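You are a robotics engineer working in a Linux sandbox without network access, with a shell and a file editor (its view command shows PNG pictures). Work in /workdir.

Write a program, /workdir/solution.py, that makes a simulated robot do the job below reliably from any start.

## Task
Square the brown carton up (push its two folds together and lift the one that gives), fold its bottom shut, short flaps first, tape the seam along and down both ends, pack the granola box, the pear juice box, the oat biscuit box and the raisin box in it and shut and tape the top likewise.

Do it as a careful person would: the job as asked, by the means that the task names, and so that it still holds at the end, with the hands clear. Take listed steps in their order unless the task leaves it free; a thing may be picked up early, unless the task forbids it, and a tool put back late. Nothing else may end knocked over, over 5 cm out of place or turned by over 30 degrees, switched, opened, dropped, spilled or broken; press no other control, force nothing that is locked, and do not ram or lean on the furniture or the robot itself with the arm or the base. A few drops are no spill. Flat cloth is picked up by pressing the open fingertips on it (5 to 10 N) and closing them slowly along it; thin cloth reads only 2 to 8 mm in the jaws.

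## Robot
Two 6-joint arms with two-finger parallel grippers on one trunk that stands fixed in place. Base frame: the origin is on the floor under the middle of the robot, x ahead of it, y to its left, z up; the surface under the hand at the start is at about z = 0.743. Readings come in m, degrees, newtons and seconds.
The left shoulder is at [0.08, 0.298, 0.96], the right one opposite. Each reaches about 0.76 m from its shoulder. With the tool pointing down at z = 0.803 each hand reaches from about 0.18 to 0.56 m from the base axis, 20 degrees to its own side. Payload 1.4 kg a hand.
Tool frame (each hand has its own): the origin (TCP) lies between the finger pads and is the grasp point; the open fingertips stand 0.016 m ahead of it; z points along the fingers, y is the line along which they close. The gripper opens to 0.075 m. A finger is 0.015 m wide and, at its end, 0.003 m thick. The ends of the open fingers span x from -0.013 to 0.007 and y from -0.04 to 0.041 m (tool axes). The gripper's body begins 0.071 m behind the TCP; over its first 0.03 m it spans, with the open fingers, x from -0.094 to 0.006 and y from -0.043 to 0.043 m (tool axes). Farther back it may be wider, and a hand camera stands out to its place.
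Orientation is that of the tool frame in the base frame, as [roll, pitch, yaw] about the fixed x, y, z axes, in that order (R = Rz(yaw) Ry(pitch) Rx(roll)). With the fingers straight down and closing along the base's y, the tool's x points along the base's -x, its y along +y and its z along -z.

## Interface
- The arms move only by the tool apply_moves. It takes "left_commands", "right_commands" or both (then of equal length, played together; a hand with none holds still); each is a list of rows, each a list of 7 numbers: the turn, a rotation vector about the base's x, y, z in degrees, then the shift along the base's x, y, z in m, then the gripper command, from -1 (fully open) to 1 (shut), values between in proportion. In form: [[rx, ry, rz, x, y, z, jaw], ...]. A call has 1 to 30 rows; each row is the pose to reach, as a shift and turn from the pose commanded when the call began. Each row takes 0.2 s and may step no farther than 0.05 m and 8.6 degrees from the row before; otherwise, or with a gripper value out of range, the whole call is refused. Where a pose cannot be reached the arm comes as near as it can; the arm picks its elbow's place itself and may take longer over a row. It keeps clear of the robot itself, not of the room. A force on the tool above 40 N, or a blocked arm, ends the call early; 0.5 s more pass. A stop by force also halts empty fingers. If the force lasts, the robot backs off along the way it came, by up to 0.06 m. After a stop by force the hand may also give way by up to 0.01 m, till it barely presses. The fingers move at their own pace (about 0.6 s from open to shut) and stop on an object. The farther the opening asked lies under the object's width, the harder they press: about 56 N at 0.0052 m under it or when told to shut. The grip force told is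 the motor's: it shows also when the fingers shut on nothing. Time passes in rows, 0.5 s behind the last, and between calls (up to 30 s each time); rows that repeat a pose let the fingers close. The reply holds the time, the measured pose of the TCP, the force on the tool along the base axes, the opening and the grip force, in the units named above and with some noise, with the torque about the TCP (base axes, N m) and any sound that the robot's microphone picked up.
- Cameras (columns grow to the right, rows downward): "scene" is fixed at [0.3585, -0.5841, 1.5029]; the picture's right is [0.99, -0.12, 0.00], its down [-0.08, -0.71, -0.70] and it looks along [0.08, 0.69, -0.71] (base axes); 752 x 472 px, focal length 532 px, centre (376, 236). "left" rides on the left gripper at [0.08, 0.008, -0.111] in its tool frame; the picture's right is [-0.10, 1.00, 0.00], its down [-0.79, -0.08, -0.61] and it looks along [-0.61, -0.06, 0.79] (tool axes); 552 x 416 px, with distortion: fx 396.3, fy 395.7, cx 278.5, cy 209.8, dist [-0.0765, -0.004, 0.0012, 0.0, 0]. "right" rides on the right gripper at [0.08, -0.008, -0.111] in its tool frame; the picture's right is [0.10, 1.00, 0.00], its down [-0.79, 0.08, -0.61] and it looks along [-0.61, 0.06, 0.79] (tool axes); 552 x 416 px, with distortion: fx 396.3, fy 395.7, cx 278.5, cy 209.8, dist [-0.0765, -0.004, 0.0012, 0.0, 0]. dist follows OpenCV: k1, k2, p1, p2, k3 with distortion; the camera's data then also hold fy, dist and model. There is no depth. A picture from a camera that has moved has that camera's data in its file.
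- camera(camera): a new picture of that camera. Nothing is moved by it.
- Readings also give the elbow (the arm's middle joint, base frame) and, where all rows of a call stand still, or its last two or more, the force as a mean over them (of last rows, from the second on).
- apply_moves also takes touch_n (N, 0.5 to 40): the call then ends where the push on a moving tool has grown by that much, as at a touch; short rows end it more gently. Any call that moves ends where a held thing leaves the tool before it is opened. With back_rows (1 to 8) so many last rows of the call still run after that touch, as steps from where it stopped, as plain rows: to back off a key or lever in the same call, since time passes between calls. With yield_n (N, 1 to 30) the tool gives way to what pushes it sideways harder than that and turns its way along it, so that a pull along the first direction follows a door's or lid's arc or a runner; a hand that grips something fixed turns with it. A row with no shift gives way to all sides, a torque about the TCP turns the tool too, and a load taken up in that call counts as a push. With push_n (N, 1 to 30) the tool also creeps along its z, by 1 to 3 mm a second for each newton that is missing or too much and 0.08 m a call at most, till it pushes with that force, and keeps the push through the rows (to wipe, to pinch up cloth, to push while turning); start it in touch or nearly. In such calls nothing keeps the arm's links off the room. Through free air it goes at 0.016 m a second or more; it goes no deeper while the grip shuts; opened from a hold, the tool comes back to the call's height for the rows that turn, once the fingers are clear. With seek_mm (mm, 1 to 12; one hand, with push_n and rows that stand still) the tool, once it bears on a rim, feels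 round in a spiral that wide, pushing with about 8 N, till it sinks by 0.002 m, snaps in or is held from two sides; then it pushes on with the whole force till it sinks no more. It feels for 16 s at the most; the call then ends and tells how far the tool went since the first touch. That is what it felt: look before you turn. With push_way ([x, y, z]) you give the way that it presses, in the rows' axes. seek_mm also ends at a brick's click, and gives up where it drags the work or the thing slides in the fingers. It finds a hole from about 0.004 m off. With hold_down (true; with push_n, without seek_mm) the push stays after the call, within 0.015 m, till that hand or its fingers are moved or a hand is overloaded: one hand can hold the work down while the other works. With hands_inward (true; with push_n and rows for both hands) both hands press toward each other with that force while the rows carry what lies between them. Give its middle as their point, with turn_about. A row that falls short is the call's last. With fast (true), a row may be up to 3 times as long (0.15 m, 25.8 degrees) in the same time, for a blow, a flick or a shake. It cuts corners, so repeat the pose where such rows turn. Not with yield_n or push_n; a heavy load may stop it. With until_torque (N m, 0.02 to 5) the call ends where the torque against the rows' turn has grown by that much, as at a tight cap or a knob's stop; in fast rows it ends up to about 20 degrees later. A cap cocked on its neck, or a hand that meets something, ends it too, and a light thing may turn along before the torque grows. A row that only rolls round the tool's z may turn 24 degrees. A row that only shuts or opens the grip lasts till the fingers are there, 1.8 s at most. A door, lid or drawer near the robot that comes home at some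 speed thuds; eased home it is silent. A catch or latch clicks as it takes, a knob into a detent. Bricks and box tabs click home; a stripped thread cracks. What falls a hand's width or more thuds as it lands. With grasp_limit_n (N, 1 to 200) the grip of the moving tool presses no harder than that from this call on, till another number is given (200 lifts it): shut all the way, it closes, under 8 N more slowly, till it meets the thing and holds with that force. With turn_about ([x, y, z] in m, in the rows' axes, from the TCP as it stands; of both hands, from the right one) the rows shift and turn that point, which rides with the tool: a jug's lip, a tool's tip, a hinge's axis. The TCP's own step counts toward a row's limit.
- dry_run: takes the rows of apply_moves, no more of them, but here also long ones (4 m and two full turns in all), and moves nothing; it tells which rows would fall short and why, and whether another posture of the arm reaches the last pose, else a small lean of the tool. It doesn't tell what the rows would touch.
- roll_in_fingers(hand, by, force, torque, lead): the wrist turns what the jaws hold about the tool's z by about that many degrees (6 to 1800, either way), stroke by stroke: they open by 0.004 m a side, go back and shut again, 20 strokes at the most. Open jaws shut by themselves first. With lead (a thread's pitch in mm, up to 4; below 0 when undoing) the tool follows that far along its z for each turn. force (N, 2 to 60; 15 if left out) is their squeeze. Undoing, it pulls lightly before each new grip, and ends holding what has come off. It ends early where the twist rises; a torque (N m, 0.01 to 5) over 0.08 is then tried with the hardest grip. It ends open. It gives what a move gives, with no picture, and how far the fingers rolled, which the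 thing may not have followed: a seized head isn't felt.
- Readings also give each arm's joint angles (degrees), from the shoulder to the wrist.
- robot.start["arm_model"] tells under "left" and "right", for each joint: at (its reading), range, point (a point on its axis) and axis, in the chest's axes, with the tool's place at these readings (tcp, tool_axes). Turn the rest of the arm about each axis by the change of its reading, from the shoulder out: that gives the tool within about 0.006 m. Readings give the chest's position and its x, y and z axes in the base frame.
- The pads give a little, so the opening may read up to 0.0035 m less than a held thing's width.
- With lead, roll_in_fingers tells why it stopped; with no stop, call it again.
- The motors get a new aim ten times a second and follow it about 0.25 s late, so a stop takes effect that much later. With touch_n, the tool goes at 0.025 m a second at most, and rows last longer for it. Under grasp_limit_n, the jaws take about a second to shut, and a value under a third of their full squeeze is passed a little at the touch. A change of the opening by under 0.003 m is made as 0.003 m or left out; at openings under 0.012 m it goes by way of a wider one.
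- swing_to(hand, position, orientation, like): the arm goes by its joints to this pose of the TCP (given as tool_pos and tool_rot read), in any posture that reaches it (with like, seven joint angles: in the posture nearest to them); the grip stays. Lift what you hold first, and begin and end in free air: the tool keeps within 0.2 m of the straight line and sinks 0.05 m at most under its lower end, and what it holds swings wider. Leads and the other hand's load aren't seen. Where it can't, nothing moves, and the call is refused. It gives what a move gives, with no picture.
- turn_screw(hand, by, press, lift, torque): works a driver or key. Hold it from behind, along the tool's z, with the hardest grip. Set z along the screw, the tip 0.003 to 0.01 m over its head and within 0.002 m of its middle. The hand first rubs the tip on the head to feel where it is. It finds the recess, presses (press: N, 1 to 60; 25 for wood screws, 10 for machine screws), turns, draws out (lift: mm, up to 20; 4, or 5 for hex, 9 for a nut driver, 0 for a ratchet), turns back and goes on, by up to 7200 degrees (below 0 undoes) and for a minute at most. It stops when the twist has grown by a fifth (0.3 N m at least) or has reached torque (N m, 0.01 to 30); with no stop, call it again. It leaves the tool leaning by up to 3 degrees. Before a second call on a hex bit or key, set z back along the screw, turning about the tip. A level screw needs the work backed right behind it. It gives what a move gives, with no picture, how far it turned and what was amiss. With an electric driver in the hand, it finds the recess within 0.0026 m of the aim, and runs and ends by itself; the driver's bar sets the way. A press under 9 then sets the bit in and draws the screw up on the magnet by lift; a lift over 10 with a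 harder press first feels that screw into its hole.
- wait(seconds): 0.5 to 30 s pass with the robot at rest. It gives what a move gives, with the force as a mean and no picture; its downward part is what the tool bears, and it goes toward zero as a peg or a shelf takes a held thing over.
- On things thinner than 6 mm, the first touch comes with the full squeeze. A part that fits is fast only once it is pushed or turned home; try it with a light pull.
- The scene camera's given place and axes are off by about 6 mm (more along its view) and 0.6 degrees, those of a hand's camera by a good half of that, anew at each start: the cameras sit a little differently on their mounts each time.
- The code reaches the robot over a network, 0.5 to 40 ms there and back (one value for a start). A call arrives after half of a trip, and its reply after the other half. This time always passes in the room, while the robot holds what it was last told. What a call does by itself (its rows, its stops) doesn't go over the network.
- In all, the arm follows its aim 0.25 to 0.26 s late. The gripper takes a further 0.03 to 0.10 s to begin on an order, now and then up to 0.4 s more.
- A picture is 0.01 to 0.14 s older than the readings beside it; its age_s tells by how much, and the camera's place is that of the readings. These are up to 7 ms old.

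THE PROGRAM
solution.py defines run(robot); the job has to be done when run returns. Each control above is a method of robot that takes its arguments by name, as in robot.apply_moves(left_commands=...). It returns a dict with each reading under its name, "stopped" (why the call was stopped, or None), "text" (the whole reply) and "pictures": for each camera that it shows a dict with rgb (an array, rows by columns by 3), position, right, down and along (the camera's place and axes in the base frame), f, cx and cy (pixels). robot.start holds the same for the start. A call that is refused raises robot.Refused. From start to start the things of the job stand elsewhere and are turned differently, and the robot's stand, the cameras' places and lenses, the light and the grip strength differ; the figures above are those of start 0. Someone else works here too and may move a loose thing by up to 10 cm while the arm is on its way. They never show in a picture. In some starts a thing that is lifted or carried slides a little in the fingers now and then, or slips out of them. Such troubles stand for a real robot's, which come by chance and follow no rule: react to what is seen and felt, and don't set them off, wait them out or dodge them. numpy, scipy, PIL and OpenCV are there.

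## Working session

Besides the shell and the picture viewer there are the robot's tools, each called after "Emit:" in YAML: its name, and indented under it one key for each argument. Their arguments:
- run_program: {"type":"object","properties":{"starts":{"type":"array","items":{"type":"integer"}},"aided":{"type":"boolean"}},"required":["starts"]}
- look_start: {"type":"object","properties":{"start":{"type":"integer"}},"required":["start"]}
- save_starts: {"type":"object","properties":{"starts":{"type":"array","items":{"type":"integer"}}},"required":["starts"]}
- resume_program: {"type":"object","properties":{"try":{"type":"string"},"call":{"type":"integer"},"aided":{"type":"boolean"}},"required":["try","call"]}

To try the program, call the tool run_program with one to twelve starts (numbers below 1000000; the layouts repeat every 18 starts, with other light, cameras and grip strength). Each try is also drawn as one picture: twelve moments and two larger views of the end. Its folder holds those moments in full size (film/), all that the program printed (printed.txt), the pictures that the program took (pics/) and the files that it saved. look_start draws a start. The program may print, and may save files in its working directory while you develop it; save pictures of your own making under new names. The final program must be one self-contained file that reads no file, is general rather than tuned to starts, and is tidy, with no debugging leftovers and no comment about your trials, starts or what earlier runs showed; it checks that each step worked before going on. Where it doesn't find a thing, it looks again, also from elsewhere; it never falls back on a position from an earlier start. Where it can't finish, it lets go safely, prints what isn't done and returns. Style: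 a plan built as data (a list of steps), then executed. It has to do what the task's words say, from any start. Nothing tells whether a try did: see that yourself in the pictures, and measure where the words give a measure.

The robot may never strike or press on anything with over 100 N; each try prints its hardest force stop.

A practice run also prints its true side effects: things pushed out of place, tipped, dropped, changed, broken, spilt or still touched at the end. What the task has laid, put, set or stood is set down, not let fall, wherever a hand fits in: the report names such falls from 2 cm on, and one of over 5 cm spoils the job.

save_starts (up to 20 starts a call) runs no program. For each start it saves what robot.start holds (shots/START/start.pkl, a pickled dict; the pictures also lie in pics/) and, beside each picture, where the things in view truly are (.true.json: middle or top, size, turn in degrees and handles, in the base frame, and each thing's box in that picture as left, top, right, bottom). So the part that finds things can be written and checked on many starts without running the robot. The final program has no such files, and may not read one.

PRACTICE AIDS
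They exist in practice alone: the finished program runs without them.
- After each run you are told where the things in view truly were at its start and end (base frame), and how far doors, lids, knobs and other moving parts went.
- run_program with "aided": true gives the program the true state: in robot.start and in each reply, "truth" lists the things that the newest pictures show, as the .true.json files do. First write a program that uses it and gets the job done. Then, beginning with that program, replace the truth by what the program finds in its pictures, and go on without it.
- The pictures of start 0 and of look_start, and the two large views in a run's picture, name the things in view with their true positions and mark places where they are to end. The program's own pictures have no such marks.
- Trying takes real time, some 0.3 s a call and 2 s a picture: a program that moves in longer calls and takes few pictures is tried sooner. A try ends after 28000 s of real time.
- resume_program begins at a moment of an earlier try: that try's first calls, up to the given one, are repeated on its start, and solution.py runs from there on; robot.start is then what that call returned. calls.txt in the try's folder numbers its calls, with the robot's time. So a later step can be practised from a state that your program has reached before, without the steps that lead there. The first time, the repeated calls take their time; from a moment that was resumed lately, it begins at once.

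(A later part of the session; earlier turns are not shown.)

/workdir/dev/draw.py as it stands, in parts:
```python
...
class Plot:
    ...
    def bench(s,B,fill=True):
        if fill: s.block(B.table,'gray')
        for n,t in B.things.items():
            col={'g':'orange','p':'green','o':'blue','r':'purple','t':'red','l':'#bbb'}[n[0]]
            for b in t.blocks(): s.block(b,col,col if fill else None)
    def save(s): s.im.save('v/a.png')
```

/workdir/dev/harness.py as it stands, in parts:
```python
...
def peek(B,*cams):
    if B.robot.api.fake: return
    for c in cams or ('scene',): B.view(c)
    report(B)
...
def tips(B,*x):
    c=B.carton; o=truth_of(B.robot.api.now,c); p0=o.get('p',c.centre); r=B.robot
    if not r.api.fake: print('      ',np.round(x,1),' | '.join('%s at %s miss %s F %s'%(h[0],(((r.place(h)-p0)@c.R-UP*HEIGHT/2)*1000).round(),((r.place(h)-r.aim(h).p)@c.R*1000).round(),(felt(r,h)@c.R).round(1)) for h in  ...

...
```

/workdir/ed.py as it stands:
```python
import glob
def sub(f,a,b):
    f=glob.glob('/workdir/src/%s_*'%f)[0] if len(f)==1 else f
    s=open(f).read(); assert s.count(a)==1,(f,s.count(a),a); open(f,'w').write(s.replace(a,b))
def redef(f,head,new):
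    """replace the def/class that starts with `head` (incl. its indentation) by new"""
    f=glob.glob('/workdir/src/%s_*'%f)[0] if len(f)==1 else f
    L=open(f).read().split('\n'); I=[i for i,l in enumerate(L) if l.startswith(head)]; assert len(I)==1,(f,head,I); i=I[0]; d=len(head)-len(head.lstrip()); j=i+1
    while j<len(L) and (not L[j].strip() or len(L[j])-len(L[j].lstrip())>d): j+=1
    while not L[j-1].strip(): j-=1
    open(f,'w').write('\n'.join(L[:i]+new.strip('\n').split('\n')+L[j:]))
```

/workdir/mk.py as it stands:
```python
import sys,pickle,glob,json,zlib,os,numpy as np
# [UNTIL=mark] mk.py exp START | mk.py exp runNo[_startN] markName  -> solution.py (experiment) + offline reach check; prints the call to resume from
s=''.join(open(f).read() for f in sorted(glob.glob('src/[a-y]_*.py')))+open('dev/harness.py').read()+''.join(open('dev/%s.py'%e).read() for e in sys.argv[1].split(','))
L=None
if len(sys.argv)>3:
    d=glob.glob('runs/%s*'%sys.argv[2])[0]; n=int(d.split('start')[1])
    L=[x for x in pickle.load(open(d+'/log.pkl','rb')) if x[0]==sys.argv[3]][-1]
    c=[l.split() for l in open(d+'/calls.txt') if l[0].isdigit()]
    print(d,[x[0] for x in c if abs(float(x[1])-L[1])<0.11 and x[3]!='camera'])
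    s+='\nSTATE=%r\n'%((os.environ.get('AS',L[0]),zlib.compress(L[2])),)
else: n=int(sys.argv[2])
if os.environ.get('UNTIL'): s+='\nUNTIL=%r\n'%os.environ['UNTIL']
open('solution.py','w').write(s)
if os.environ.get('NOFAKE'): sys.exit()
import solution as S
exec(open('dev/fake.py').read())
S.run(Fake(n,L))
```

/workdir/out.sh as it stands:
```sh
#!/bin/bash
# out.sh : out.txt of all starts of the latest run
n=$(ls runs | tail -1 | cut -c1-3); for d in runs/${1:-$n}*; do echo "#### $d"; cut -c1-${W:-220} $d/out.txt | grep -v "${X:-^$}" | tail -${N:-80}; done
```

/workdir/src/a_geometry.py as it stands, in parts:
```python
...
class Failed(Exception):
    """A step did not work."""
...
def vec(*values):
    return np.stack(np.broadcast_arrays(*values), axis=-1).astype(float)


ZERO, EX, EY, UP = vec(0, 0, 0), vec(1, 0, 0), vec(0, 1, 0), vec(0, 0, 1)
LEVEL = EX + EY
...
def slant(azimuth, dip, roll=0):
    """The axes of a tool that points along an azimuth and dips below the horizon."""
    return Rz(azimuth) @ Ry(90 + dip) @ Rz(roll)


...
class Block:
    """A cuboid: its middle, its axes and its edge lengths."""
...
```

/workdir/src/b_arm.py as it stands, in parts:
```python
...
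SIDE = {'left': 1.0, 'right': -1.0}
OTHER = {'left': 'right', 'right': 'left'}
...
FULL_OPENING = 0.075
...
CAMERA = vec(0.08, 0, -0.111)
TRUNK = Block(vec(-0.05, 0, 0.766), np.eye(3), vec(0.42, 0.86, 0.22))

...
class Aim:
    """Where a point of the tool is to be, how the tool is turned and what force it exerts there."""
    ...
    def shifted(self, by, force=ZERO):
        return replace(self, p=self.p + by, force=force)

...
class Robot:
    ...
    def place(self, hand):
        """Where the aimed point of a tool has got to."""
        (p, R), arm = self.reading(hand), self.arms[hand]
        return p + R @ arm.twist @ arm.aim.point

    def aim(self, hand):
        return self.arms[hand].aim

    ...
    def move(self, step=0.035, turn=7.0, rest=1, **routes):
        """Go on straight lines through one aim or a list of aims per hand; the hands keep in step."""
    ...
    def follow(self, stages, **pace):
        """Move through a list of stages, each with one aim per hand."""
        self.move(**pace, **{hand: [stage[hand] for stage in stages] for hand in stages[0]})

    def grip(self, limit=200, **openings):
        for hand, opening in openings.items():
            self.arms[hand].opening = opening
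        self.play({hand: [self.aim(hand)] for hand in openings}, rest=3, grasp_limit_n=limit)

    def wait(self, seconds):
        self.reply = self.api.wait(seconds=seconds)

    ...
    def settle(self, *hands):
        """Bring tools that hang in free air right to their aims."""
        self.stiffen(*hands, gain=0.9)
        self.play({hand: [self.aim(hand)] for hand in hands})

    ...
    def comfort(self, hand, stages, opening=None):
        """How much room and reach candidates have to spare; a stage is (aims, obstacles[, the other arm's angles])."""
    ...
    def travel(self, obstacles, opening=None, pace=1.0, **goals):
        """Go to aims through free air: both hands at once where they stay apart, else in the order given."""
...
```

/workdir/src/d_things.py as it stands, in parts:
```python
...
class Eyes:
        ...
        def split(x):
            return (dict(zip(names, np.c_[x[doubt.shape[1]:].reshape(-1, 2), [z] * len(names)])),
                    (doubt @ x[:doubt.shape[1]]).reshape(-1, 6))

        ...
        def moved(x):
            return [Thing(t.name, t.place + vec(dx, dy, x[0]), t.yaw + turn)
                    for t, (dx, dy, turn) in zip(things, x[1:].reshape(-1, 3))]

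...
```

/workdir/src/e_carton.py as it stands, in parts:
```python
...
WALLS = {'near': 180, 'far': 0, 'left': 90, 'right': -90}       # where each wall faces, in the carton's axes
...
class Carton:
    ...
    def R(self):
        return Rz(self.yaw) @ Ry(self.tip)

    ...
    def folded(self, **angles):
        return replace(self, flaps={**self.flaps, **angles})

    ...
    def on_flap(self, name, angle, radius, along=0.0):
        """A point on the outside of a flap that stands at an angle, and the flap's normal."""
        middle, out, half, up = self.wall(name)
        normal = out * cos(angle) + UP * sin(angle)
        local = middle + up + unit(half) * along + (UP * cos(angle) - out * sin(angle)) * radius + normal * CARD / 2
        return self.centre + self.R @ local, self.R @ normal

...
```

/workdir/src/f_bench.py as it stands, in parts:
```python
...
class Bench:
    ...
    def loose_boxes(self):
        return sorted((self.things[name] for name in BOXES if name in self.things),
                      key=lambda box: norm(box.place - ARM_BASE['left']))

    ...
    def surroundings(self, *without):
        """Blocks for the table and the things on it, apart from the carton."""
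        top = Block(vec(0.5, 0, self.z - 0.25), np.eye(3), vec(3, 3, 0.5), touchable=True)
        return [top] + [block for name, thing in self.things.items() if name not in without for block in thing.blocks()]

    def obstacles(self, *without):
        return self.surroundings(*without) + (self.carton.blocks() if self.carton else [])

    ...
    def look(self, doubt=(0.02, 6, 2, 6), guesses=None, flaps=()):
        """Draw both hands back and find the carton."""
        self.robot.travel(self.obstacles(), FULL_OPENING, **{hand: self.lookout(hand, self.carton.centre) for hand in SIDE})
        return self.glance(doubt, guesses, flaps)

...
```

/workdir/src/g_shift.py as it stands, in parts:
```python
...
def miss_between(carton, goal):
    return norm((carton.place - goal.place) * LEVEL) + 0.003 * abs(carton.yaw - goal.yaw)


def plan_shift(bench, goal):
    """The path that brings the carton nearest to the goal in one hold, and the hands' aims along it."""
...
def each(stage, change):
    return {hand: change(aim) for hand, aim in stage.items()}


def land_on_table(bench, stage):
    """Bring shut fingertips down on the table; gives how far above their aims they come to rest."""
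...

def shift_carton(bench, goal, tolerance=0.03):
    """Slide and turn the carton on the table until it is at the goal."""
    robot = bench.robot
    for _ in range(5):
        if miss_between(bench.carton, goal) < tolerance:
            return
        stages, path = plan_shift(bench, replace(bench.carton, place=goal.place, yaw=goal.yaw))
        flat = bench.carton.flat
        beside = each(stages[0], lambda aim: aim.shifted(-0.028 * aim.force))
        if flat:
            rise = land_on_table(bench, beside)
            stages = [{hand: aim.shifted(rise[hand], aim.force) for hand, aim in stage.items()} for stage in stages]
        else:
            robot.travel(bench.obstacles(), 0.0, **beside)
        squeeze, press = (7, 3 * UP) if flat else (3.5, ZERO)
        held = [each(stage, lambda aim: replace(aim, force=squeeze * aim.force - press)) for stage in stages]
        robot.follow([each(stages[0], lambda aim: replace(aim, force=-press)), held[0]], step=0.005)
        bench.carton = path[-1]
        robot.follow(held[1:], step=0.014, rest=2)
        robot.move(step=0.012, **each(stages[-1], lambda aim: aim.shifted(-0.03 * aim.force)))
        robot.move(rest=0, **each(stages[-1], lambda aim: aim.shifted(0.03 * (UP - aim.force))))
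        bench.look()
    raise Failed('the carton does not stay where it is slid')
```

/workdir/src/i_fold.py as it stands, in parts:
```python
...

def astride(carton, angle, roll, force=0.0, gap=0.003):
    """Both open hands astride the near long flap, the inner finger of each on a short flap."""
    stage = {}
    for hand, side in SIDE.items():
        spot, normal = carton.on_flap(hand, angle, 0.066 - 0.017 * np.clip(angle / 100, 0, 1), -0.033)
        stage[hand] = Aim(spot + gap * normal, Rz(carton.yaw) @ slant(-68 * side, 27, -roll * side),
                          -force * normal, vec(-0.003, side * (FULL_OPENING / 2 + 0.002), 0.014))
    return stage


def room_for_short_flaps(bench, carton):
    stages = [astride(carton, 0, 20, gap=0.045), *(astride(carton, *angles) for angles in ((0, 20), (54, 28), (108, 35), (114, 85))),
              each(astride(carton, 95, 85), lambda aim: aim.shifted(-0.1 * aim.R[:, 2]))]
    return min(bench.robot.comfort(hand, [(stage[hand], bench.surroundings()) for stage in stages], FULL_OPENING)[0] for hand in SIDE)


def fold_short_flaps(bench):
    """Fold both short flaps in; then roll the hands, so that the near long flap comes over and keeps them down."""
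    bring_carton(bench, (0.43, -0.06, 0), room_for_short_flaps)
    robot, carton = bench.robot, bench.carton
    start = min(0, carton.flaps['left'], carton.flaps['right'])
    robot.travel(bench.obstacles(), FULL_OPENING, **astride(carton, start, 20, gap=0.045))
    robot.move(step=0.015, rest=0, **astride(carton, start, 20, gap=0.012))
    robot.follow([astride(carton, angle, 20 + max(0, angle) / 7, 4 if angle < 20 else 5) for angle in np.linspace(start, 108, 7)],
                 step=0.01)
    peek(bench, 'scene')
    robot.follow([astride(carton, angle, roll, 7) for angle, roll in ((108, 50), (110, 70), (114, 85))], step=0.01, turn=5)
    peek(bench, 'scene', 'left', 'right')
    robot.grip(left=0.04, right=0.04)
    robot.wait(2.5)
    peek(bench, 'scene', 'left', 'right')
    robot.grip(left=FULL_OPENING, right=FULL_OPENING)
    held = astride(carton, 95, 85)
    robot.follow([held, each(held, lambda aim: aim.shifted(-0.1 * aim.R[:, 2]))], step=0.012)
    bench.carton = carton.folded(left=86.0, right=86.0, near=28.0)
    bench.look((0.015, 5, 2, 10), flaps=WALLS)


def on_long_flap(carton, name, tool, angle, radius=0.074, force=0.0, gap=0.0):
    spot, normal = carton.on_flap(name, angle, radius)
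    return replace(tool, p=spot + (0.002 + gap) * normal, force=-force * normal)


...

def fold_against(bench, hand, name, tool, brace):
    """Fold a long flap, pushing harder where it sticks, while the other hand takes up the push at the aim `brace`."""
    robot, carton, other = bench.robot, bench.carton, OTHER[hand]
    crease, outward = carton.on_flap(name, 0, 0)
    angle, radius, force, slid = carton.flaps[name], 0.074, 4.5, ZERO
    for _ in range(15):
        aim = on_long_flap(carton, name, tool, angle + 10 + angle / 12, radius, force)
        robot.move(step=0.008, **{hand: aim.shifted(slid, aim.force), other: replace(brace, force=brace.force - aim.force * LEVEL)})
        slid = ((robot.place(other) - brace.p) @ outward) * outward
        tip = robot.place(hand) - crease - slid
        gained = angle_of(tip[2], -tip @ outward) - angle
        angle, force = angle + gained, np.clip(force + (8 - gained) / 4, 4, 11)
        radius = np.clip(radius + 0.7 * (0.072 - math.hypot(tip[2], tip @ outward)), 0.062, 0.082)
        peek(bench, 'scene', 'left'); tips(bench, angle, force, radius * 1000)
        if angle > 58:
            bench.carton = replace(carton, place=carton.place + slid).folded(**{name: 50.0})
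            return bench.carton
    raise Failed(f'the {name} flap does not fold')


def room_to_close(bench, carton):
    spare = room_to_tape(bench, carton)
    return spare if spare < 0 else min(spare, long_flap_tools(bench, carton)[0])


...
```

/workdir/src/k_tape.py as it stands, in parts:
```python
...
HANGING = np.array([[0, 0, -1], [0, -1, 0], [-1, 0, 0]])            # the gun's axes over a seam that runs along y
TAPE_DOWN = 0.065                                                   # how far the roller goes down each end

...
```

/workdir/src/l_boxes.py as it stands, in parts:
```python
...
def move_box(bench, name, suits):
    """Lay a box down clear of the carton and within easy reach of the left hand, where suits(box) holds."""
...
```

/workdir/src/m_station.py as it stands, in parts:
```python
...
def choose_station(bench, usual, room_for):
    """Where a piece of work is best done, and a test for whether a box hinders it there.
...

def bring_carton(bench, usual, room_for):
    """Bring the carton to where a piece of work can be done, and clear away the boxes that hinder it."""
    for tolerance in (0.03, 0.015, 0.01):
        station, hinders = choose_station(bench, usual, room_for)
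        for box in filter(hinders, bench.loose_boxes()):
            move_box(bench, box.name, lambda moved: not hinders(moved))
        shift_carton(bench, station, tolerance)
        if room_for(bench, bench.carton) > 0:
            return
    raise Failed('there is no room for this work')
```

```bash
cd /workdir && cat > /tmp/e.py <<'E'
from ed import *
import re
f='src/i_fold.py'; s=open(f).read().replace('on_long_flap','against_flap'); open(f,'w').write(s)
redef('i','def against_flap','XXX'); sub('i','XXX\n\n\n','')
redef('i','def astride','''def against_flap(carton, name, tool, angle, radius=0.074, force=0.0, gap=0.0):
    """A tool's aim on a flap that stands at an angle; the tool's own p shifts it along the crease."""
    spot, normal = carton.on_flap(name, angle, radius)
    return tool.shifted(spot + (0.002 + gap) * normal, -force * normal)


FOLD_AGAINST


def astride(carton, hand, roll=20):
    """An open hand astride the near long flap, so that its inner finger meets a short flap."""
    side = SIDE[hand]
    return Aim(-0.033 * carton.R[:, 0], carton.R @ slant(-68 * side, 27, -roll * side),
               point=vec(-0.003, side * (FULL_OPENING / 2 + 0.002), 0.014))


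def against_short_flaps(carton, roll, *where, **how):
    return {hand: against_flap(carton, hand, astride(carton, hand, roll), *where, **how) for hand in SIDE}
''')
s=open(f).read(); i=s.index('def fold_against'); j=s.index('def room_to_close'); body=s[i:j]; s=(s[:i]+s[j:]).replace('FOLD_AGAINST\n\n\n',body); open(f,'w').write(s)
redef('i','def room_for_short_flaps','''def room_for_short_flaps(bench, carton):
    stages = [against_short_flaps(carton, *mark) for mark in ((20, 0, 0.074, 0, 0.04), (20, 0, 0, 0, 0.012), (20, 80), (28, 54, 0.057),
                                                             (35, 108, 0.05), (85, 114, 0.05), (85, 95, 0.05))]
    stages[-1] = each(stages[-1], lambda aim: aim.shifted(-0.1 * aim.R[:, 2]))
    return min(bench.robot.comfort(hand, [(stage[hand], bench.surroundings()) for stage in stages], FULL_OPENING)[0] for hand in SIDE)


def break_crease(bench, hand):
    """Fold a short flap for the first time; that takes a push which would slide the carton if it were not braced."""
    robot, other = bench.robot, OTHER[hand]

    def at(side, *where, **how):
        return against_flap(bench.carton, side, astride(bench.carton, side), *where, **how)

    robot.move(step=0.015, **{hand: at(hand, bench.carton.flaps[hand], gap=0.012), other: at(other, 0, 0, gap=0.01)})
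    robot.settle(*SIDE)
    fold_against(bench, hand, hand, astride(bench.carton, hand), at(other, 0, 0))
    robot.move(step=0.015, rest=0, **{hand: [at(hand, 85, 0.066, 5), at(hand, 40), at(hand, 0, gap=0.012)],
                                     other: [at(other, 0, 0), at(other, 0, 0, gap=0.012)]})
''')
redef('i','def fold_short_flaps','''def fold_short_flaps(bench):
    """Fold both short flaps in; then roll the hands, so that the near long flap comes over and keeps them down."""
    bring_carton(bench, (0.43, -0.06, 0), room_for_short_flaps)
    robot = bench.robot
    robot.travel(bench.obstacles(), FULL_OPENING, **against_short_flaps(bench.carton, 20, 0, gap=0.04))
    for hand in SIDE:
        if bench.carton.flaps[hand] < 30:
            break_crease(bench, hand)
    both = functools.partial(against_short_flaps, bench.carton)
    robot.move(rest=0, **both(20, 0, 0.07, gap=0.012))
    peek(bench, 'scene', 'left')
    robot.follow([both(20 + angle / 7, angle, 0.068 - angle / 6000, min(5, angle / 8)) for angle in range(18, 109, 18)], step=0.01)
    peek(bench, 'scene', 'left'); tips(bench)
    robot.follow([both(roll, angle, 0.049, 7) for roll, angle in ((50, 108), (70, 110), (85, 114))], step=0.01, turn=5)
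    robot.grip(left=0.04, right=0.04)
    robot.wait(2.5)
    peek(bench, 'scene', 'left', 'right')
    robot.grip(left=FULL_OPENING, right=FULL_OPENING)
    robot.follow([both(85, 95, 0.05), each(both(85, 95, 0.05), lambda aim: aim.shifted(-0.1 * aim.R[:, 2]))], step=0.012)
    bench.carton = bench.carton.folded(left=86.0, right=86.0, near=28.0)
    bench.look((0.015, 5, 2, 10), flaps=WALLS)
    if min(bench.carton.flaps[hand] for hand in SIDE) < 70:
        raise Failed('the short flaps do not stay down')
''')
redef('g','def shift_carton','''def shift_carton(bench, goal):
    """Slide and turn the carton on the table, as far toward the goal as one hold allows."""
    robot, carton = bench.robot, bench.carton
    stages, path = plan_shift(bench, replace(carton, place=goal.place, yaw=goal.yaw))
    beside = each(stages[0], lambda aim: aim.shifted(-0.028 * aim.force))
    if carton.flat:
        rise = land_on_table(bench, beside)
        stages = [{hand: aim.shifted(rise[hand], aim.force) for hand, aim in stage.items()} for stage in stages]
    else:
        robot.travel(bench.obstacles(), 0.0, **beside)
    squeeze, press = (7, 3 * UP) if carton.flat else (6 if carton.based else 3.5, ZERO)
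    held = [each(stage, lambda aim: replace(aim, force=squeeze * aim.force - press)) for stage in stages]
    robot.follow([each(stages[0], lambda aim: replace(aim, force=-press)), held[0]], step=0.005)
    ends = {hand: robot.place(hand) + held[-1][hand].p - held[0][hand].p for hand in SIDE}
    bench.carton = path[-1]
    robot.follow(held[1:], step=0.014)
    for _ in range(3):
        lag = {hand: (ends[hand] - robot.place(hand)) * LEVEL for hand in SIDE}
        print('      lag', *[(v * 1000).round() for v in lag.values()])
        if not 0.004 < max(map(norm, lag.values())) < 0.04:
            break
        robot.move(step=0.008, **{hand: robot.aim(hand).shifted(lag[hand], robot.aim(hand).force) for hand in SIDE})
    robot.move(step=0.012, **each(stages[-1], lambda aim: aim.shifted(-0.03 * aim.force)))
    robot.move(rest=0, **each(stages[-1], lambda aim: aim.shifted(0.03 * (UP - aim.force))))
    bench.look()
''')
redef('m','def bring_carton','''def bring_carton(bench, usual, room_for):
    """Bring the carton to where a piece of work can be done, and clear away the boxes that hinder it."""
    station, hinders = choose_station(bench, usual, room_for)
    for box in filter(hinders, bench.loose_boxes()):
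        move_box(bench, box.name, lambda moved: not hinders(moved))
    for _ in range(5):
        if miss_between(bench.carton, station) < 0.03 and room_for(bench, bench.carton) > 0:
            return
        shift_carton(bench, station)
    raise Failed('the carton does not get to where there is room')
''')
sub('k','TAPE_DOWN = 0.065 ','TAPE_DOWN = 0.063 ')
sub('b','TRUNK = Block(vec(-0.05, 0, 0.766), np.eye(3), vec(0.42, 0.86, 0.22))','TRUNK = Block(vec(-0.05, 0, 0.766), np.eye(3), vec(0.416, 0.86, 0.216))')
E
python3 /tmp/e.py; grep -n "shift_carton\|astride" src/*.py dev/harness.py dev/fake.py | grep -v "^src/i"; AS=pack4 V=3000 python3 mk.py p 072_start14 atshorts
```

```text
src/g_shift.py:75:def shift_carton(bench, goal):
src/m_station.py:44:        shift_carton(bench, station)
runs/072_start14 ['419']
  > choose_station (0.43 -0.06 -5) -> (0.43 -0.06 -5) spare 0.040
== mark shorts2 639.6 cpu 0
  > choose_station (0.43 -0.06 -5) -> (0.45 -0.15 38) spare 0.016
  > plan_shift (0.43 -0.06 -5) -> (0.45 -0.15 38)
      lag [-0. -0.  0.] [-0.  0. -0.]
== mark longs2 691.1 cpu 1
  > choose_station (0.45 -0.15 38) -> (0.45 -0.15 38) spare 0.021
  > pick_up tape gun (0.42 -0.45 54) off -0.060 dip 80
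  > put_down (0.42 -0.45 54)
== mark tape2 783.0 cpu 2
  > pick_up tape gun (0.42 -0.45 54) off -0.080 dip 80
  > put_down (0.55 -0.50 341)
== mark home 804.7 cpu 2
== mark clear 807.4 cpu 2
== mark end 807.4 cpu 2
```

Emit:
resume_program:
  try: "072_start14"
  call: 419
  aided: true

```text
start 14: the program ran to its end; ended at 719 s after 135 calls; force stops 0; side effects: none; picture: runs/073_start14/film.png
truly, at the start (base frame, m): brown carton middle [0.406, -0.132, 0.732], turned -104.0 degrees; granola box middle [0.365, 0.134, 0.749], turned 25.0 degrees; brown carton inside top [0.362, -0.121, 0.819], turned -104.0 degrees; pear juice box middle [0.308, 0.313, 0.749], turned 147.0 degrees; oat biscuit box middle [0.606, 0.206, 0.746], turned 83.0 degrees; raisin box middle [0.521, 0.278, 0.743], turned 93.0 degrees; brown carton left bottom flap middle [0.327, -0.076, 0.739], turned to 0.0 degrees (shut 90.0, open 0.0); brown carton front bottom flap middle [0.315, -0.109, 0.732], turned to 0.0 degrees (shut 90.0, open 0.0); brown carton left wall middle [0.414, -0.098, 0.739], turned to 2.0 degrees (shut 90.0, open 0.0); brown carton back bottom flap middle [0.272, -0.274, 0.742], turned to 0.0 degrees (shut 90.0, open 0.0); brown carton right bottom flap middle [0.267, -0.309, 0.735], turned to -0.0 degrees (shut 90.0, open 0.0); brown carton back wall middle [0.363, -0.297, 0.742], turned to 178.0 degrees (shut 90.0, open 0.0); brown carton left top flap middle [0.502, -0.121, 0.739], turned to 0.0 degrees (shut 90.0, open 0.0); brown carton front top flap middle [0.497, -0.156, 0.732], turned to 0.0 degrees (shut 90.0, open 0.0); brown carton right wall middle [0.355, -0.331, 0.735], turned to 2.0 degrees (shut 90.0, open 0.0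); brown carton back top flap middle [0.454, -0.32, 0.742], turned to 0.0 degrees (shut 90.0, open 0.0)
truly, at the end (base frame, m): brown carton middle [0.522, -0.094, 0.783], turned -58.0 degrees; pear juice box middle [0.509, -0.17, 0.756], turned 121.0 degrees; red tape gun middle [0.419, -0.446, 0.76], turned 54.0 degrees; brown carton right wall middle [0.514, -0.246, 0.783], turned to 87.7 degrees (shut 90.0, open 0.0); brown carton right top flap middle [0.49, -0.21, 0.831], turned to 88.9 degrees (shut 90.0, open 0.0); brown carton back wall middle [0.378, -0.191, 0.783], turned to 92.3 degrees (shut 90.0, open 0.0); brown carton back top flap middle [0.407, -0.173, 0.86], turned to 53.1 degrees (shut 90.0, open 0.0); brown carton front top flap middle [0.494, -0.112, 0.861], turned to 50.6 degrees (shut 90.0, open 0.0); brown carton left top flap middle [0.41, -0.075, 0.831], turned to 88.9 degrees (shut 90.0, open 0.0)
truly, parts that move: brown carton left bottom flap turns from 90 (shut) to 0 (open) degrees: 0 at the start, 0 to 89.8 on the way, 89.7 at the end; brown carton front bottom flap turns from 90 (shut) to 0 (open) degrees: 0 at the start, 0 to 90.1 on the way, 90.1 at the end; brown carton left wall turns from 90 (shut) to 0 (open) degrees: 2 at the start, 2 to 90 on the way, 87.7 at the end; brown carton back bottom flap turns from 90 (shut) to 0 (open) degrees: 0 at the start, 0 to 0 on the way, 0 at the end; brown carton right bottom flap turns from 90 (shut) to 0 (open) degrees: -0 at the start, -0 to -0 on the way, -0 at the end; brown carton back wall turns from 90 (shut) to 0 (open) degrees: 178 at the start, 90 to 178 on the way, 92.3 at the end; brown carton left top flap turns from 90 (shut) to 0 (open) degrees: 0 at the start,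 0 to 98.8 on the way, 88.9 at the end; brown carton front top flap turns from 90 (shut) to 0 (open) degrees: 0 at the start, -0.2 to 90.3 on the way, 50.6 at the end
```

```bash
cd /workdir && N=110 W=170 ./out.sh
```

```text
#### runs/073_start14
  > choose_station (0.43 -0.06 -5) -> (0.43 -0.06 -5) spare 0.040
   peek#2 t=603 | err [-0. -2.  2.] -1 wall 90.0 lt=13
       [15.4  4.  72.1] l at [-38. 106.  71.] miss [-5. -5. -1.] F [ 2.8 -6.5 -3.4] | r at [ -36. -124.   -0.] miss [-3.  3.  1.] F [ 4.6  8.7 -5.8]
   peek#4 t=604 | err [-0. -1.  2.] -1 wall 90.0 lt=21
       [23.2  4.  74.7] l at [-32.  98.  61.] miss [ 1.  3. -3.] F [ 3.5 -8.5 -5.5] | r at [ -36. -124.   -3.] miss [-3.  2. -1.] F [ 4.2  7.6 -5.6]
   peek#6 t=605 | err [-0. -1.  2.] -1 wall 90.0 lt=30
       [30.8  4.1 77.8] l at [-32.  90.  57.] miss [ 1.  7. -5.] F [ 4.1 -9.6 -6.7] | r at [ -36. -124.   -3.] miss [-3.  2. -1.] F [ 4.3  7.4 -5.6]
   peek#8 t=606 | err [-0. -1.  2.] -1 wall 90.0 lt=40
       [39.6  4.  80.5] l at [-32.  82.  51.] miss [ 1.  9. -7.] F [ 4.  -9.7 -7.2] | r at [ -36. -124.   -3.] miss [-2.  2. -2.] F [ 3.7  6.5 -4.7]
   peek#10 t=608 | err [-0.  2.  2.] -1 wall 90.0 lt=54
       [50.  4. 82.] l at [-33.  72.  43.] miss [ 1.  8. -7.] F [ 3.5 -8.5 -6.9] | r at [ -34. -124.   -5.] miss [-0. -1. -3.] F [ 2.1  5.1 -2.7]
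   peek#12 t=609 | err [-3.  7.  2.] -2 wall 90.0 lt=63
       [58.1  4.  82. ] l at [-35.  66.  35.] miss [ 2. 10. -3.] F [  7.3 -12.5 -11.9] | r at [ -34. -125.   -7.] miss [ 3. -7. -5.] F [ 1.6  5.4 -2.1]
   peek#14 t=616 | err [-4. -2.  2.] -2 wall 90.0 lt=41 rt=14
       [18.   4.  72.2] l at [-35. 119.   4.] miss [ 2. -4.  5.] F [ 4.6 -9.1 -5.8] | r at [ -42. -107.   69.] miss [-5.  3. -2.] F [ 4.5  9.  -6.8]
   peek#16 t=618 | err [-4. -2.  2.] -2 wall 90.0 lt=41 rt=23
       [27.1  4.  73.8] l at [-34. 119.   4.] miss [ 3. -4.  5.] F [ 3.3 -7.1 -4.7] | r at [-37. -98.  61.] miss [ 1. -2. -3.] F [ 4.5  9.6 -7.4]
   peek#18 t=619 | err [-4. -2.  2.] -2 wall 90.0 lt=41 rt=36
       [37.6  4.  74.6] l at [-34. 119.   4.] miss [ 4. -4.  5.] F [ 3.4 -6.8 -4.7] | r at [-37. -87.  55.] miss [-0. -2. -3.] F [ 4.8  9.7 -8.5]
   peek#20 t=620 | err [-4. -2.  2.] -2 wall 90.0 lt=41 rt=53
       [50.5  4.  75.2] l at [-33. 120.   3.] miss [ 4. -4.  5.] F [ 3.3 -6.3 -4.8] | r at [-38. -75.  44.] miss [-1. -2. -5.] F [ 4.3  8.5 -8.5]
   peek#22 t=621 | err [-8. -4.  2.] -1 wall 90.0 bt=2 lt=41 rt=64
       [58.9  4.  75.5] l at [-33. 121.   2.] miss [ 7. -0.  3.] F [ 1.4 -4.4 -2.4] | r at [-39. -67.  36.] miss [ 1. -3.  1.] F [  8.1  12.5 -13.4]
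   peek#24 t=625 | err [-17.  -8.   2.] 2 wall 90.0 lt=41 rt=32
   peek#26 t=629 | err [-22.  -1.   2.] 2 wall 89.7 bt=10 lb=90 lt=75 rt=102
       [] l at [-33.  69.  20.] miss [22. -2. 34.] F [  4.9  -6.4 -14.5] | r at [-55. -69.  -3.] miss [-0.  7. 10.] F [ 2.6  0.6 -8.8]
   peek#29 t=636 | err [-29.  -0.  -8.] 2 wall 88.0 bt=44 lt=93 rt=109
   see#32 t=646 [ 0.427 -0.068] yaw -7 skew 2 n20 f0 l79 r86 sup 0.57/129 | err [-1. -1.  2.] -0 wall 88.0 bt=20 lb=90 lt=78 rt=88
== mark shorts2 645.5 cpu 3
  > choose_station (0.43 -0.07 -7) -> (0.45 -0.15 38) spare 0.013
  > plan_shift (0.43 -0.07 -7) -> (0.45 -0.15 38)
      lag [-5. -4. -0.] [-2.  2.  0.]
      lag [-4. -3. -0.] [-3.  1. -0.]
      lag [2. 1. 0.] [-2.  1. -0.]
   see#35 t=667 [ 0.443 -0.148] yaw 34 skew 2 n21 f-0 l76 r88 sup 0.60/129 | err [1. 0. 2.] -0 wall 88.0 bt=20 lb=90 lt=77 rt=88
   peek#37 t=679 | err [-6. -5.  2.] 2 wall 87.7 bt=22 lt=78 rt=88
       [25.7  5.4 71.7] l at [86.  3. -3.] miss [ 3.  1. -5.] F [-4.6  0.4 -0.2] | r at [-61.  -3.  70.] miss [-3.  1.  4.] F [ 12.2  -0.3 -11.6]
   peek#39 t=680 | err [-11.  -8.   2.] 4 wall 87.7 bt=24 lt=78 rt=88
       [27.6  6.9 69.6] l at [86.  1. -3.] miss [ 8. -1. -5.] F [-5.8  0.5 -0.5] | r at [-59.  -1.  68.] miss [-3.  2.  8.] F [ 14.7  -0.5 -14.5]
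   peek#41 t=681 | err [-13.  -9.   2.] 3 wall 87.7 bt=25 lt=79 rt=88
       [29.7  8.4 67.3] l at [85.  2. -3.] miss [10. -0. -5.] F [-7.1  0.4 -0.5] | r at [-57.  -2.  67.] miss [-4.  1. 10.] F [ 18.5  -0.4 -18.6]
   peek#43 t=682 | err [-13.  -9.   2.] 3 wall 87.6 bt=28 lt=80 rt=88
       [32.4  9.7 64.8] l at [85.  2. -3.] miss [ 9. -0. -5.] F [-7.9  0.3 -0.6] | r at [-54.  -2.  66.] miss [-4.  1. 11.] F [ 20.6  -0.3 -21.3]
   peek#45 t=683 | err [-9. -7.  2.] 3 wall 87.7 bt=46 lt=85 rt=89
       [48.1  7.8 62. ] l at [85.  1. -3.] miss [ 5. -1. -5.] F [-8.   1.1  0.1] | r at [-37.  -2.  53.] miss [8. 1. 3.] F [  9.2  -0.5 -11.4]
   peek#47 t=684 | err [-8. -6.  2.] 3 wall 87.7 bt=59 lt=87 rt=89
       [59.7  6.9 62. ] l at [86.  2. -3.] miss [ 5. -0. -5.] F [-4.7  0.9  0.3] | r at [-29.  -3.  40.] miss [10.  0.  6.] F [  6.   -0.4 -12. ]
   peek#49 t=689 | err [-2. -3.  2.] 2 wall 87.7 bt=90 lt=90 rt=90
       [] l at [102.   1.  79.] miss [ 2. -1.  3.] F [ 0.5 -0.3  1.5] | r at [-31.  -2.   2.] miss [-4.  2. -4.] F [  5.3   0.1 -17.3]
   peek#51 t=691 | err [-2. -3.  2.] 2 wall 87.7 bt=90 ft=11 lt=90 rt=90
       [ 9.6  4.  66.8] l at [70.  3. 83.] miss [-5.  2.  8.] F [-4.3 -1.6 -2. ] | r at [-28.  -3.   4.] miss [-2.  1. -2.] F [  9.6   0.1 -17.3]
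   peek#53 t=692 | err [-2. -3.  2.] 2 wall 87.7 bt=90 ft=14 lt=90 rt=90
       [12.6  5.3 62. ] l at [65.  3. 82.] miss [ 4.  2. 16.] F [-5.  -2.4 -3.8] | r at [-28.  -3.   3.] miss [-2.  1. -2.] F [  8.6   0.1 -16.8]
   peek#55 t=693 | err [-2. -3.  2.] 2 wall 87.7 bt=90 ft=16 lt=90 rt=90
       [14.8  6.7 62. ] l at [63.  3. 81.] miss [ 3.  2. 21.] F [-5.9 -3.3 -4.3] | r at [-28.  -3.   4.] miss [-1.  1. -2.] F [  9.4   0.  -16.5]
   peek#57 t=694 | err [-2. -3.  2.] 2 wall 87.7 bt=90 ft=19 lt=90 rt=90
       [18.2  7.9 62. ] l at [60.  3. 74.] miss [ 2.  2. 15.] F [-7.1 -2.2 -5.2] | r at [-28.  -3.   4.] miss [-1.  1. -2.] F [ 10.5   0.  -16.3]
   peek#59 t=695 | err [-2. -3.  2.] 2 wall 87.7 bt=90 ft=29 lt=90 rt=90
       [27.8  7.5 62. ] l at [50.  3. 70.] miss [-5.  2. 12.] F [-6.7 -1.2 -4.9] | r at [-26.  -3.   4.] miss [ 0.  1. -1.] F [  9.9  -0.  -14.4]
   peek#61 t=696 | err [-2. -3.  2.] 2 wall 87.7 bt=90 ft=41 lt=90 rt=90
       [37.   7.2 62. ] l at [40.  4. 62.] miss [-7.  3. 10.] F [-5.5 -0.9 -6. ] | r at [-27.  -3.   4.] miss [-0.  1. -2.] F [  8.5  -0.  -14.2]
   peek#63 t=698 | err [-2. -3.  2.] 2 wall 87.7 bt=90 ft=53 lt=90 rt=90
       [46.8  6.8 62. ] l at [31.  4. 52.] miss [-7.  3.  8.] F [-4.1 -0.6 -6. ] | r at [-27.  -2.   4.] miss [-0.  1. -2.] F [  7.3  -0.1 -13.9]
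   peek#65 t=699 | err [-2. -3.  2.] 2 wall 87.7 bt=90 ft=63 lt=90 rt=90
       [55.   6.7 64.9] l at [29.  7. 41.] miss [-2.  6.  5.] F [-3.8 -2.3 -6.7] | r at [-27.  -2.   3.] miss [-1.  1. -3.] F [  6.2  -0.1 -14.2]
   peek#67 t=700 | err [-2. -3.  2.] 2 wall 87.7 bt=90 ft=74 lt=90 rt=90
       [64.9  6.2 65.2] l at [19.  7. 32.] miss [-4.  5.  4.] F [-2.3 -1.9 -6.1] | r at [-28.  -2.   3.] miss [-1.  1. -3.] F [  5.3  -0.  -14.2]
   peek#70 t=704 | err [-3. -3.  2.] 2 wall 87.7 bt=90 ft=90 lt=90 rt=90
       [] l at [16.  1. 11.] miss [-0. -1.  5.] F [-0.3 -0.6 -9.3] | r at [-30.  -4.   3.] miss [ 2. -0. -3.] F [-5.6  0.  -2.9]
   see#73 t=712 [ 0.447 -0.145] yaw 31 skew 3 n52 f52 l87 r85 sup 0.65/123 | err [-3. -3.  2.] -1 wall 87.7 bt=53 ft=51 lt=89 rt=89
== mark longs2 711.6 cpu 6
  > choose_station (0.45 -0.15 31) -> (0.45 -0.15 38) spare 0.021
  > pick_up tape gun (0.42 -0.45 54) off -0.060 dip 80
  File "solution.py", line 1161, in spot
    thing = self.eyes.locate(views, name, self.z, known)
  File "solution.py", line 877, in locate
    red = top_view(views, GUN, z + 0.047)[0]
  File "solution.py", line 743, in top_view
    cells = PLAN + z * UP
ValueError: operands could not be broadcast together with shapes (16,2) (3,) 
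== mark end 719.0 cpu 6
```

```bash
cd /workdir && sed -i 's/\bPLAN\b/GRID/g' src/d_things.py && grep -n "\bPLAN\b\|\bGRID\b" src/*.py dev/fake.py | cut -c1-150; cat > /tmp/e.py <<'E'
from ed import *
sub('i','def fold_against(bench, hand, name, tool, brace):\n    """Fold a long flap, pushing','def fold_against(bench, hand, name, tool, brace, until=56):\n    """Fold a flap, pushing')
sub('i','if angle > 58:','if angle > until:')
sub('i',"replace(carton, place=carton.place + slid).folded(**{name: 50.0})","carton.moved(slid).folded(**{name: until - 6.0})")
sub('i',"carton.flaps[name], 0.074, 4.5, ZERO","carton.flaps[name], 0.069, 4.5, ZERO")
sub('i',"0.7 * (0.072 - math.hypot(tip[2], tip @ outward)), 0.062, 0.082)","0.7 * (0.071 - math.hypot(tip[2], tip @ outward)), 0.054, 0.08)")
sub('i',"at(other, 0, 0))\n    robot.move(step=0.015, rest=0, **{hand: [at(hand, 85, 0.066, 5), at(hand, 40), at(hand, 0, gap=0.012)],\n                                     other: [at(other, 0, 0), at(other, 0, 0, gap=0.012)]})",
 "at(other, 0, 0), until=38)\n    robot.move(step=0.015, rest=0, **{hand: at(hand, 0, gap=0.012), other: at(other, 0, 0, gap=0.012)})")
sub('i',"flaps[hand] < 30","flaps[hand] < 18")
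E
python3 /tmp/e.py
python3 mk.py p 073_start14 longs2
```

```text
src/d_things.py:85:GRID = np.stack(np.meshgrid(np.arange(-0.1, 1.15, CELL), np.arange(-1.0, 0.9, CELL), 0.0, indexing='ij'), axis=-1)[:, :, 0]
src/d_things.py:90:    cells = GRID + z * UP
src/d_things.py:91:    votes, count = np.zeros((2, *GRID.shape[:2]), np.float32)
src/d_things.py:102:    local = GRID[:2 * half + 1, :2 * half + 1] - GRID[half, half]
src/d_things.py:110:        results.append((score.max(), Thing(name, GRID.reshape(-1, 3)[score.argmax()] + z * UP, yaw)))
src/d_things.py:116:    points, weights = GRID[::2, ::2].reshape(-1, 3), evidence[::2, ::2].ravel()
src/d_things.py:173:        cells = GRID[80:170:2, 100:260:2].reshape(-1, 3) + z * UP
src/d_things.py:264:        known = np.any([thing.covers(GRID, 0.0 if thing.name == FLAT else 0.03) for thing in things], axis=0)
src/d_things.py:266:        strange = np.float32((1 - bare) * (seen > 0) * ~known * (table.distance(GRID + table.centre * UP) < -0.015))
src/y_plan.py:49:PLAN = [('look the table over', look_round),
src/y_plan.py:84:    for i, step in enumerate(PLAN):
src/y_plan.py:86:            works(bench, *PLAN[-1])
src/y_plan.py:87:            print('Not done:', '; '.join(what for what, _ in PLAN[i:-1]))
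runs/073_start14 ['548']
kinematics ok, cpu 1
```

```bash
cd /workdir && cat > dev/dups.py <<'E'
import ast,glob,collections,re
s=''.join(open(f).read() for f in sorted(glob.glob('src/[a-y]_*.py'))); t=ast.parse(s); N=[]
for n in t.body:
    if isinstance(n,(ast.FunctionDef,ast.ClassDef)): N.append(n.name)
    elif isinstance(n,ast.Assign): N+=[x.id for tg in n.targets for x in ast.walk(tg) if isinstance(x,ast.Name)]
print('dups',[k for k,v in collections.Counter(N).items() if v>1])
M=[m.name for n in t.body if isinstance(n,ast.ClassDef) for m in n.body if isinstance(m,ast.FunctionDef)]
print('unused',[k for k in N+M if len(re.findall(r'\b%s\b'%k,s))<2])
print('long',[i+1 for i,l in enumerate(s.split('\n')) if len(l)>132],len(s.split('\n')))
E
python3 dev/dups.py
```

```text
dups []
unused []
long [1350, 1440, 1443, 1492, 1823, 1861, 2034] 2131
```

Emit:
resume_program:
  try: "073_start14"
  call: 548
  aided: true

```text
start 14: the program ran to its end; ended at 842 s after 117 calls; force stops 0; side effects: none; picture: runs/074_start14/film.png
truly, at the start (base frame, m): brown carton middle [0.406, -0.132, 0.732], turned -104.0 degrees; granola box middle [0.365, 0.134, 0.749], turned 25.0 degrees; brown carton inside top [0.362, -0.121, 0.819], turned -104.0 degrees; pear juice box middle [0.308, 0.313, 0.749], turned 147.0 degrees; oat biscuit box middle [0.606, 0.206, 0.746], turned 83.0 degrees; raisin box middle [0.521, 0.278, 0.743], turned 93.0 degrees; brown carton left bottom flap middle [0.327, -0.076, 0.739], turned to 0.0 degrees (shut 90.0, open 0.0); brown carton front bottom flap middle [0.315, -0.109, 0.732], turned to 0.0 degrees (shut 90.0, open 0.0); brown carton left wall middle [0.414, -0.098, 0.739], turned to 2.0 degrees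 (shut 90.0, open 0.0); brown carton back bottom flap middle [0.272, -0.274, 0.742], turned to 0.0 degrees (shut 90.0, open 0.0); brown carton right bottom flap middle [0.267, -0.309, 0.735], turned to -0.0 degrees (shut 90.0, open 0.0); brown carton back wall middle [0.363, -0.297, 0.742], turned to 178.0 degrees (shut 90.0, open 0.0); brown carton left top flap middle [0.502, -0.121, 0.739], turned to 0.0 degrees (shut 90.0, open 0.0); brown carton front top flap middle [0.497, -0.156, 0.732], turned to 0.0 degrees (shut 90.0, open 0.0); brown carton right wall middle [0.355, -0.331, 0.735], turned to 2.0 degrees (shut 90.0, open 0.0); brown carton back top flap middle [0.454, -0.32, 0.742], turned to 0.0 degrees (shut 90.0, open 0.0)
truly, at the end (base frame, m): brown carton middle [0.522, -0.094, 0.783], turned -58.0 degrees; brown carton back top flap middle [0.415, -0.168, 0.834], turned to 90.2 degrees (shut 90.0, open 0.0); brown carton back wall middle [0.378, -0.191, 0.783], turned to 92.2 degrees (shut 90.0, open 0.0); brown carton right top flap middle [0.49, -0.21, 0.83], turned to 90.0 degrees (shut 90.0, open 0.0); brown carton right wall middle [0.514, -0.246, 0.783], turned to 87.8 degrees (shut 90.0, open 0.0); brown carton left top flap middle [0.41, -0.075, 0.83], turned to 90.0 degrees (shut 90.0, open 0.0); brown carton front top flap middle [0.485, -0.117, 0.834], turned to 90.3 degrees (shut 90.0, open 0.0); brown carton left wall middle [0.385, -0.039, 0.783], turned to 87.8 degrees (shut 90.0, open 0.0)
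truly, parts that move: brown carton left bottom flap turns from 90 (shut) to 0 (open) degrees: 0 at the start, 0 to 0 on the way, 0 at the end; brown carton front bottom flap turns from 90 (shut) to 0 (open) degrees: 0 at the start, 0 to 0 on the way, 0 at the end; brown carton left wall turns from 90 (shut) to 0 (open) degrees: 2 at the start, 2 to 90 on the way, 87.8 at the end; brown carton back bottom flap turns from 90 (shut) to 0 (open) degrees: 0 at the start, 0 to 0 on the way, 0 at the end; brown carton right bottom flap turns from 90 (shut) to 0 (open) degrees: -0 at the start, -0 to -0 on the way, -0 at the end; brown carton back wall turns from 90 (shut) to 0 (open) degrees: 178 at the start, 90 to 178 on the way, 92.2 at the end; brown carton left top flap turns from 90 (shut) to 0 (open) degrees: 0 at the start, 0 to 98.8 on the way, 90 at the end; brown carton front top flap turns from 90 (shut) to 0 (open) degrees: 0 at the start, -0.2 to 90.3 on the way, 90.3 at the end
```

```bash
cd /workdir && N=110 W=170 ./out.sh
```

```text
#### runs/074_start14
  > choose_station (0.45 -0.15 31) -> (0.45 -0.15 38) spare 0.021
  > pick_up tape gun (0.42 -0.45 54) off -0.060 dip 80
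   locate tape gun 2 0.79 39
   spot tape gun tape -4,1,0 | leaf -3,-4,0 | z -5
   peek#4 t=741 | err [-3. -3.  2.] -1 wall 87.7 bt=88 ft=90 lt=90 rt=90
   roll (-1, 0.063, -90, 32, 5.5) miss [-5  3  1] felt [0 0 0] trim [0 0 0] moved [ 4  1 -2] 1 gun [-2 -4  0] bt=88  rip
   !! 744.7 apply_moves ['heard: snap, rip']
   roll (-1, 0.035, -90, 32, 5.5) miss [ 0  2 -3] felt [0 2 0] trim [3 0 0] moved [ 4  1 -2] 1 gun [-2 -5  0] bt=88  snap, rip
   roll (-1, 0.007, -90, 32, 5.5) miss [ 1  1 -3] felt [0 2 0] trim [3 0 2] moved [ 4  1 -2] 1 gun [-3 -5 -1] bt=88  rip
   roll (-1, 0.003, -90, 32, 1) miss [2 0 2] felt [0 3 0] trim [3 0 4] moved [ 4  1 -2] 1 gun [-2 -3 -2] bt=88 
   roll (-0.9, 0, 0, 30, 0.5) miss [  4 -16  -2] felt [0 3 0] trim [2 0 2] moved [ 4  1 -2] 1 gun [-3 -2 -2] bt=89 
   roll (-0.9, 0, 0, 30) miss [  2 -10  -2] felt [0 3 0] trim [0 0 0] moved [ 4  1 -2] 1 gun [-1  0 -2] bt=89 
   roll (-0.9, 0, 0, 30, 0.5) miss [ 3 -8 -2] felt [0 3 0] trim [-1  6  0] moved [ 4  1 -2] 1 gun [-3 -2 -2] bt=89 
   roll (-0.9, 0, 0, 30, 3) miss [ 2 -8 -3] felt [0 3 0] trim [-3 11  0] moved [ 4  1 -2] 1 gun [-3 -3 -1]  
   roll (-0.88, 0, 0, 28, 7) miss [  3 -12  -5] felt [0 3 0] trim [-4 15  0] moved [ 4  1 -2] 1 gun [-3 -1  0]   rip
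   roll (-0.7, 0, 0, 16, 7) miss [-7 21 -1] felt [ 0  3 -3] trim [-5 23  0] moved [ 4  1 -2] 1 gun [-4  0  0]   rip
   roll (-0.7, 0, 0, 16) miss [-3  5 -1] felt [ 0  3 -3] trim [0 0 0] moved [ 4  1 -2] 1 gun [-3  2 -2]  
   roll (-0.7, 0, 0, 16, 7) miss [-3  3 -3] felt [ 0  3 -3] trim [ 2 -3  0] moved [ 4  1 -2] 1 gun [-3  3  0]  
   roll (-0.4, 0, 0, 0, 7) miss [ 5 -8  4] felt [ 0  3 -5] trim [ 4 -5  0] moved [ 4  1 -2] 1 gun [-4  0 -3]   rip
   roll (-0.1, 0, 0, 0, 7) miss [ 5 -8  2] felt [ 0  3 -2] trim [1 0 0] moved [ 4  1 -2] 1 gun [-5 -2 -3]   rip
   roll (0.2, 0, 0, 0, 7) miss [1 0 2] felt [ 0  3 -1] trim [-2  5  0] moved [ 4  1 -2] 1 gun [-5 -3 -3]   rip rip
   roll (0.5, 0, 0, -10, 7) miss [ 0 -1  2] felt [0 3 0] trim [-3  5  0] moved [ 4  1 -2] 1 gun [-5 -3 -4]   rip
   roll (0.75, 0, 0, -28, 7) miss [-3  2  0] felt [0 3 1] trim [-3  6  0] moved [ 4  1 -2] 1 gun [-4 -5 -4]   rip
   roll (0.93, 0, 0, -42, 7) miss [-4 -3 -2] felt [0 3 1] trim [-1  4  0] moved [ 4  1 -2] 1 gun [-3 -6 -5]  
   roll (0.98, 0, 0, -48, 1) miss [-1  1  0] felt [0 3 0] trim [1 6 0] moved [ 4  1 -2] 1 gun [-2 -3 -6]   rip
   roll (1.04, 0.008, 90, -52, 0) miss [1 3 0] felt [0 3 0] trim [2 6 0] moved [ 4  1 -2] 1 gun [-1 -4 -6]  
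   roll (1.02, 0.018, 90, -52, 0) miss [ 3  4 -4] felt [0 3 0] trim [2 0 0] moved [ 4  1 -2] 1 gun [-2 -2 -7]  
   roll (1, 0.018, 90, -52, 5.5) miss [ 2  3 -3] felt [0 3 0] trim [0 0 2] moved [ 4  1 -2] 1 gun [-1  0 -6]   rip
   roll (1, 0.04, 90, -52, 5.5) miss [1 2 3] felt [0 5 0] trim [-1  0  4] moved [ 4  1 -2] 1 gun [-1 -2 -4]  
   roll (1, 0.063, 90, -52, 5.5) miss [0 2 1] felt [0 6 0] trim [-2  0  2] moved [ 4  1 -2] 1 gun [-1 -2 -5]   rip, snap, rip
  > put_down (0.42 -0.45 54)
   !! 799.9 apply_moves ['heard: snap']
   see#55 t=816 [ 0.446 -0.144] yaw 31 skew 3 n90 f90 l90 r90 sup 0.53/99 | err [-3. -2.  2.] -1 wall 87.8 bt=90 ft=90 lt=90 rt=90
== mark tape2 816.4 cpu 2
  > pick_up tape gun (0.42 -0.45 54) off -0.080 dip 80
   locate tape gun 2 0.82 44
   spot tape gun tape -2,1,1 | leaf -3,-4,0 | z -5
  > put_down (0.55 -0.50 341)
== mark home 839.7 cpu 3
== mark clear 842.5 cpu 3
== mark end 842.5 cpu 3
```

```bash
cd /workdir && d=runs/074_start14; ls $d $d/film; cat $d/printed.txt | tail -5; python3 - <<'E'
import glob
from PIL import Image
F=sorted(glob.glob('runs/074_start14/pics/*png'))[-3:]; print(F)
M=Image.new('RGB',(1800,640))
for i,f in enumerate(F):
    im=Image.open(f).convert('RGB'); b=(270,170,470,370) if 'scene' in f else (110,0,410,300)
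    M.paste(im.crop(b).resize((600,600),Image.LANCZOS),(600*i,0))
M.save('v/a.png')
E
```

```text
runs/074_start14:
calls.txt
film
film.png
log.pkl
out.txt
pics
pics.pkl
printed.txt
solution.py

runs/074_start14/film:
00_589s.png
01_691s.png
02_743s.png
03_748s.png
04_752s.png
05_756s.png
06_758s.png
07_772s.png
08_777s.png
09_782s.png
10_786s.png
11_842s.png
['runs/074_start14/pics/719_scene.png', 'runs/074_start14/pics/721_right.png', 'runs/074_start14/pics/722_scene.png']
```

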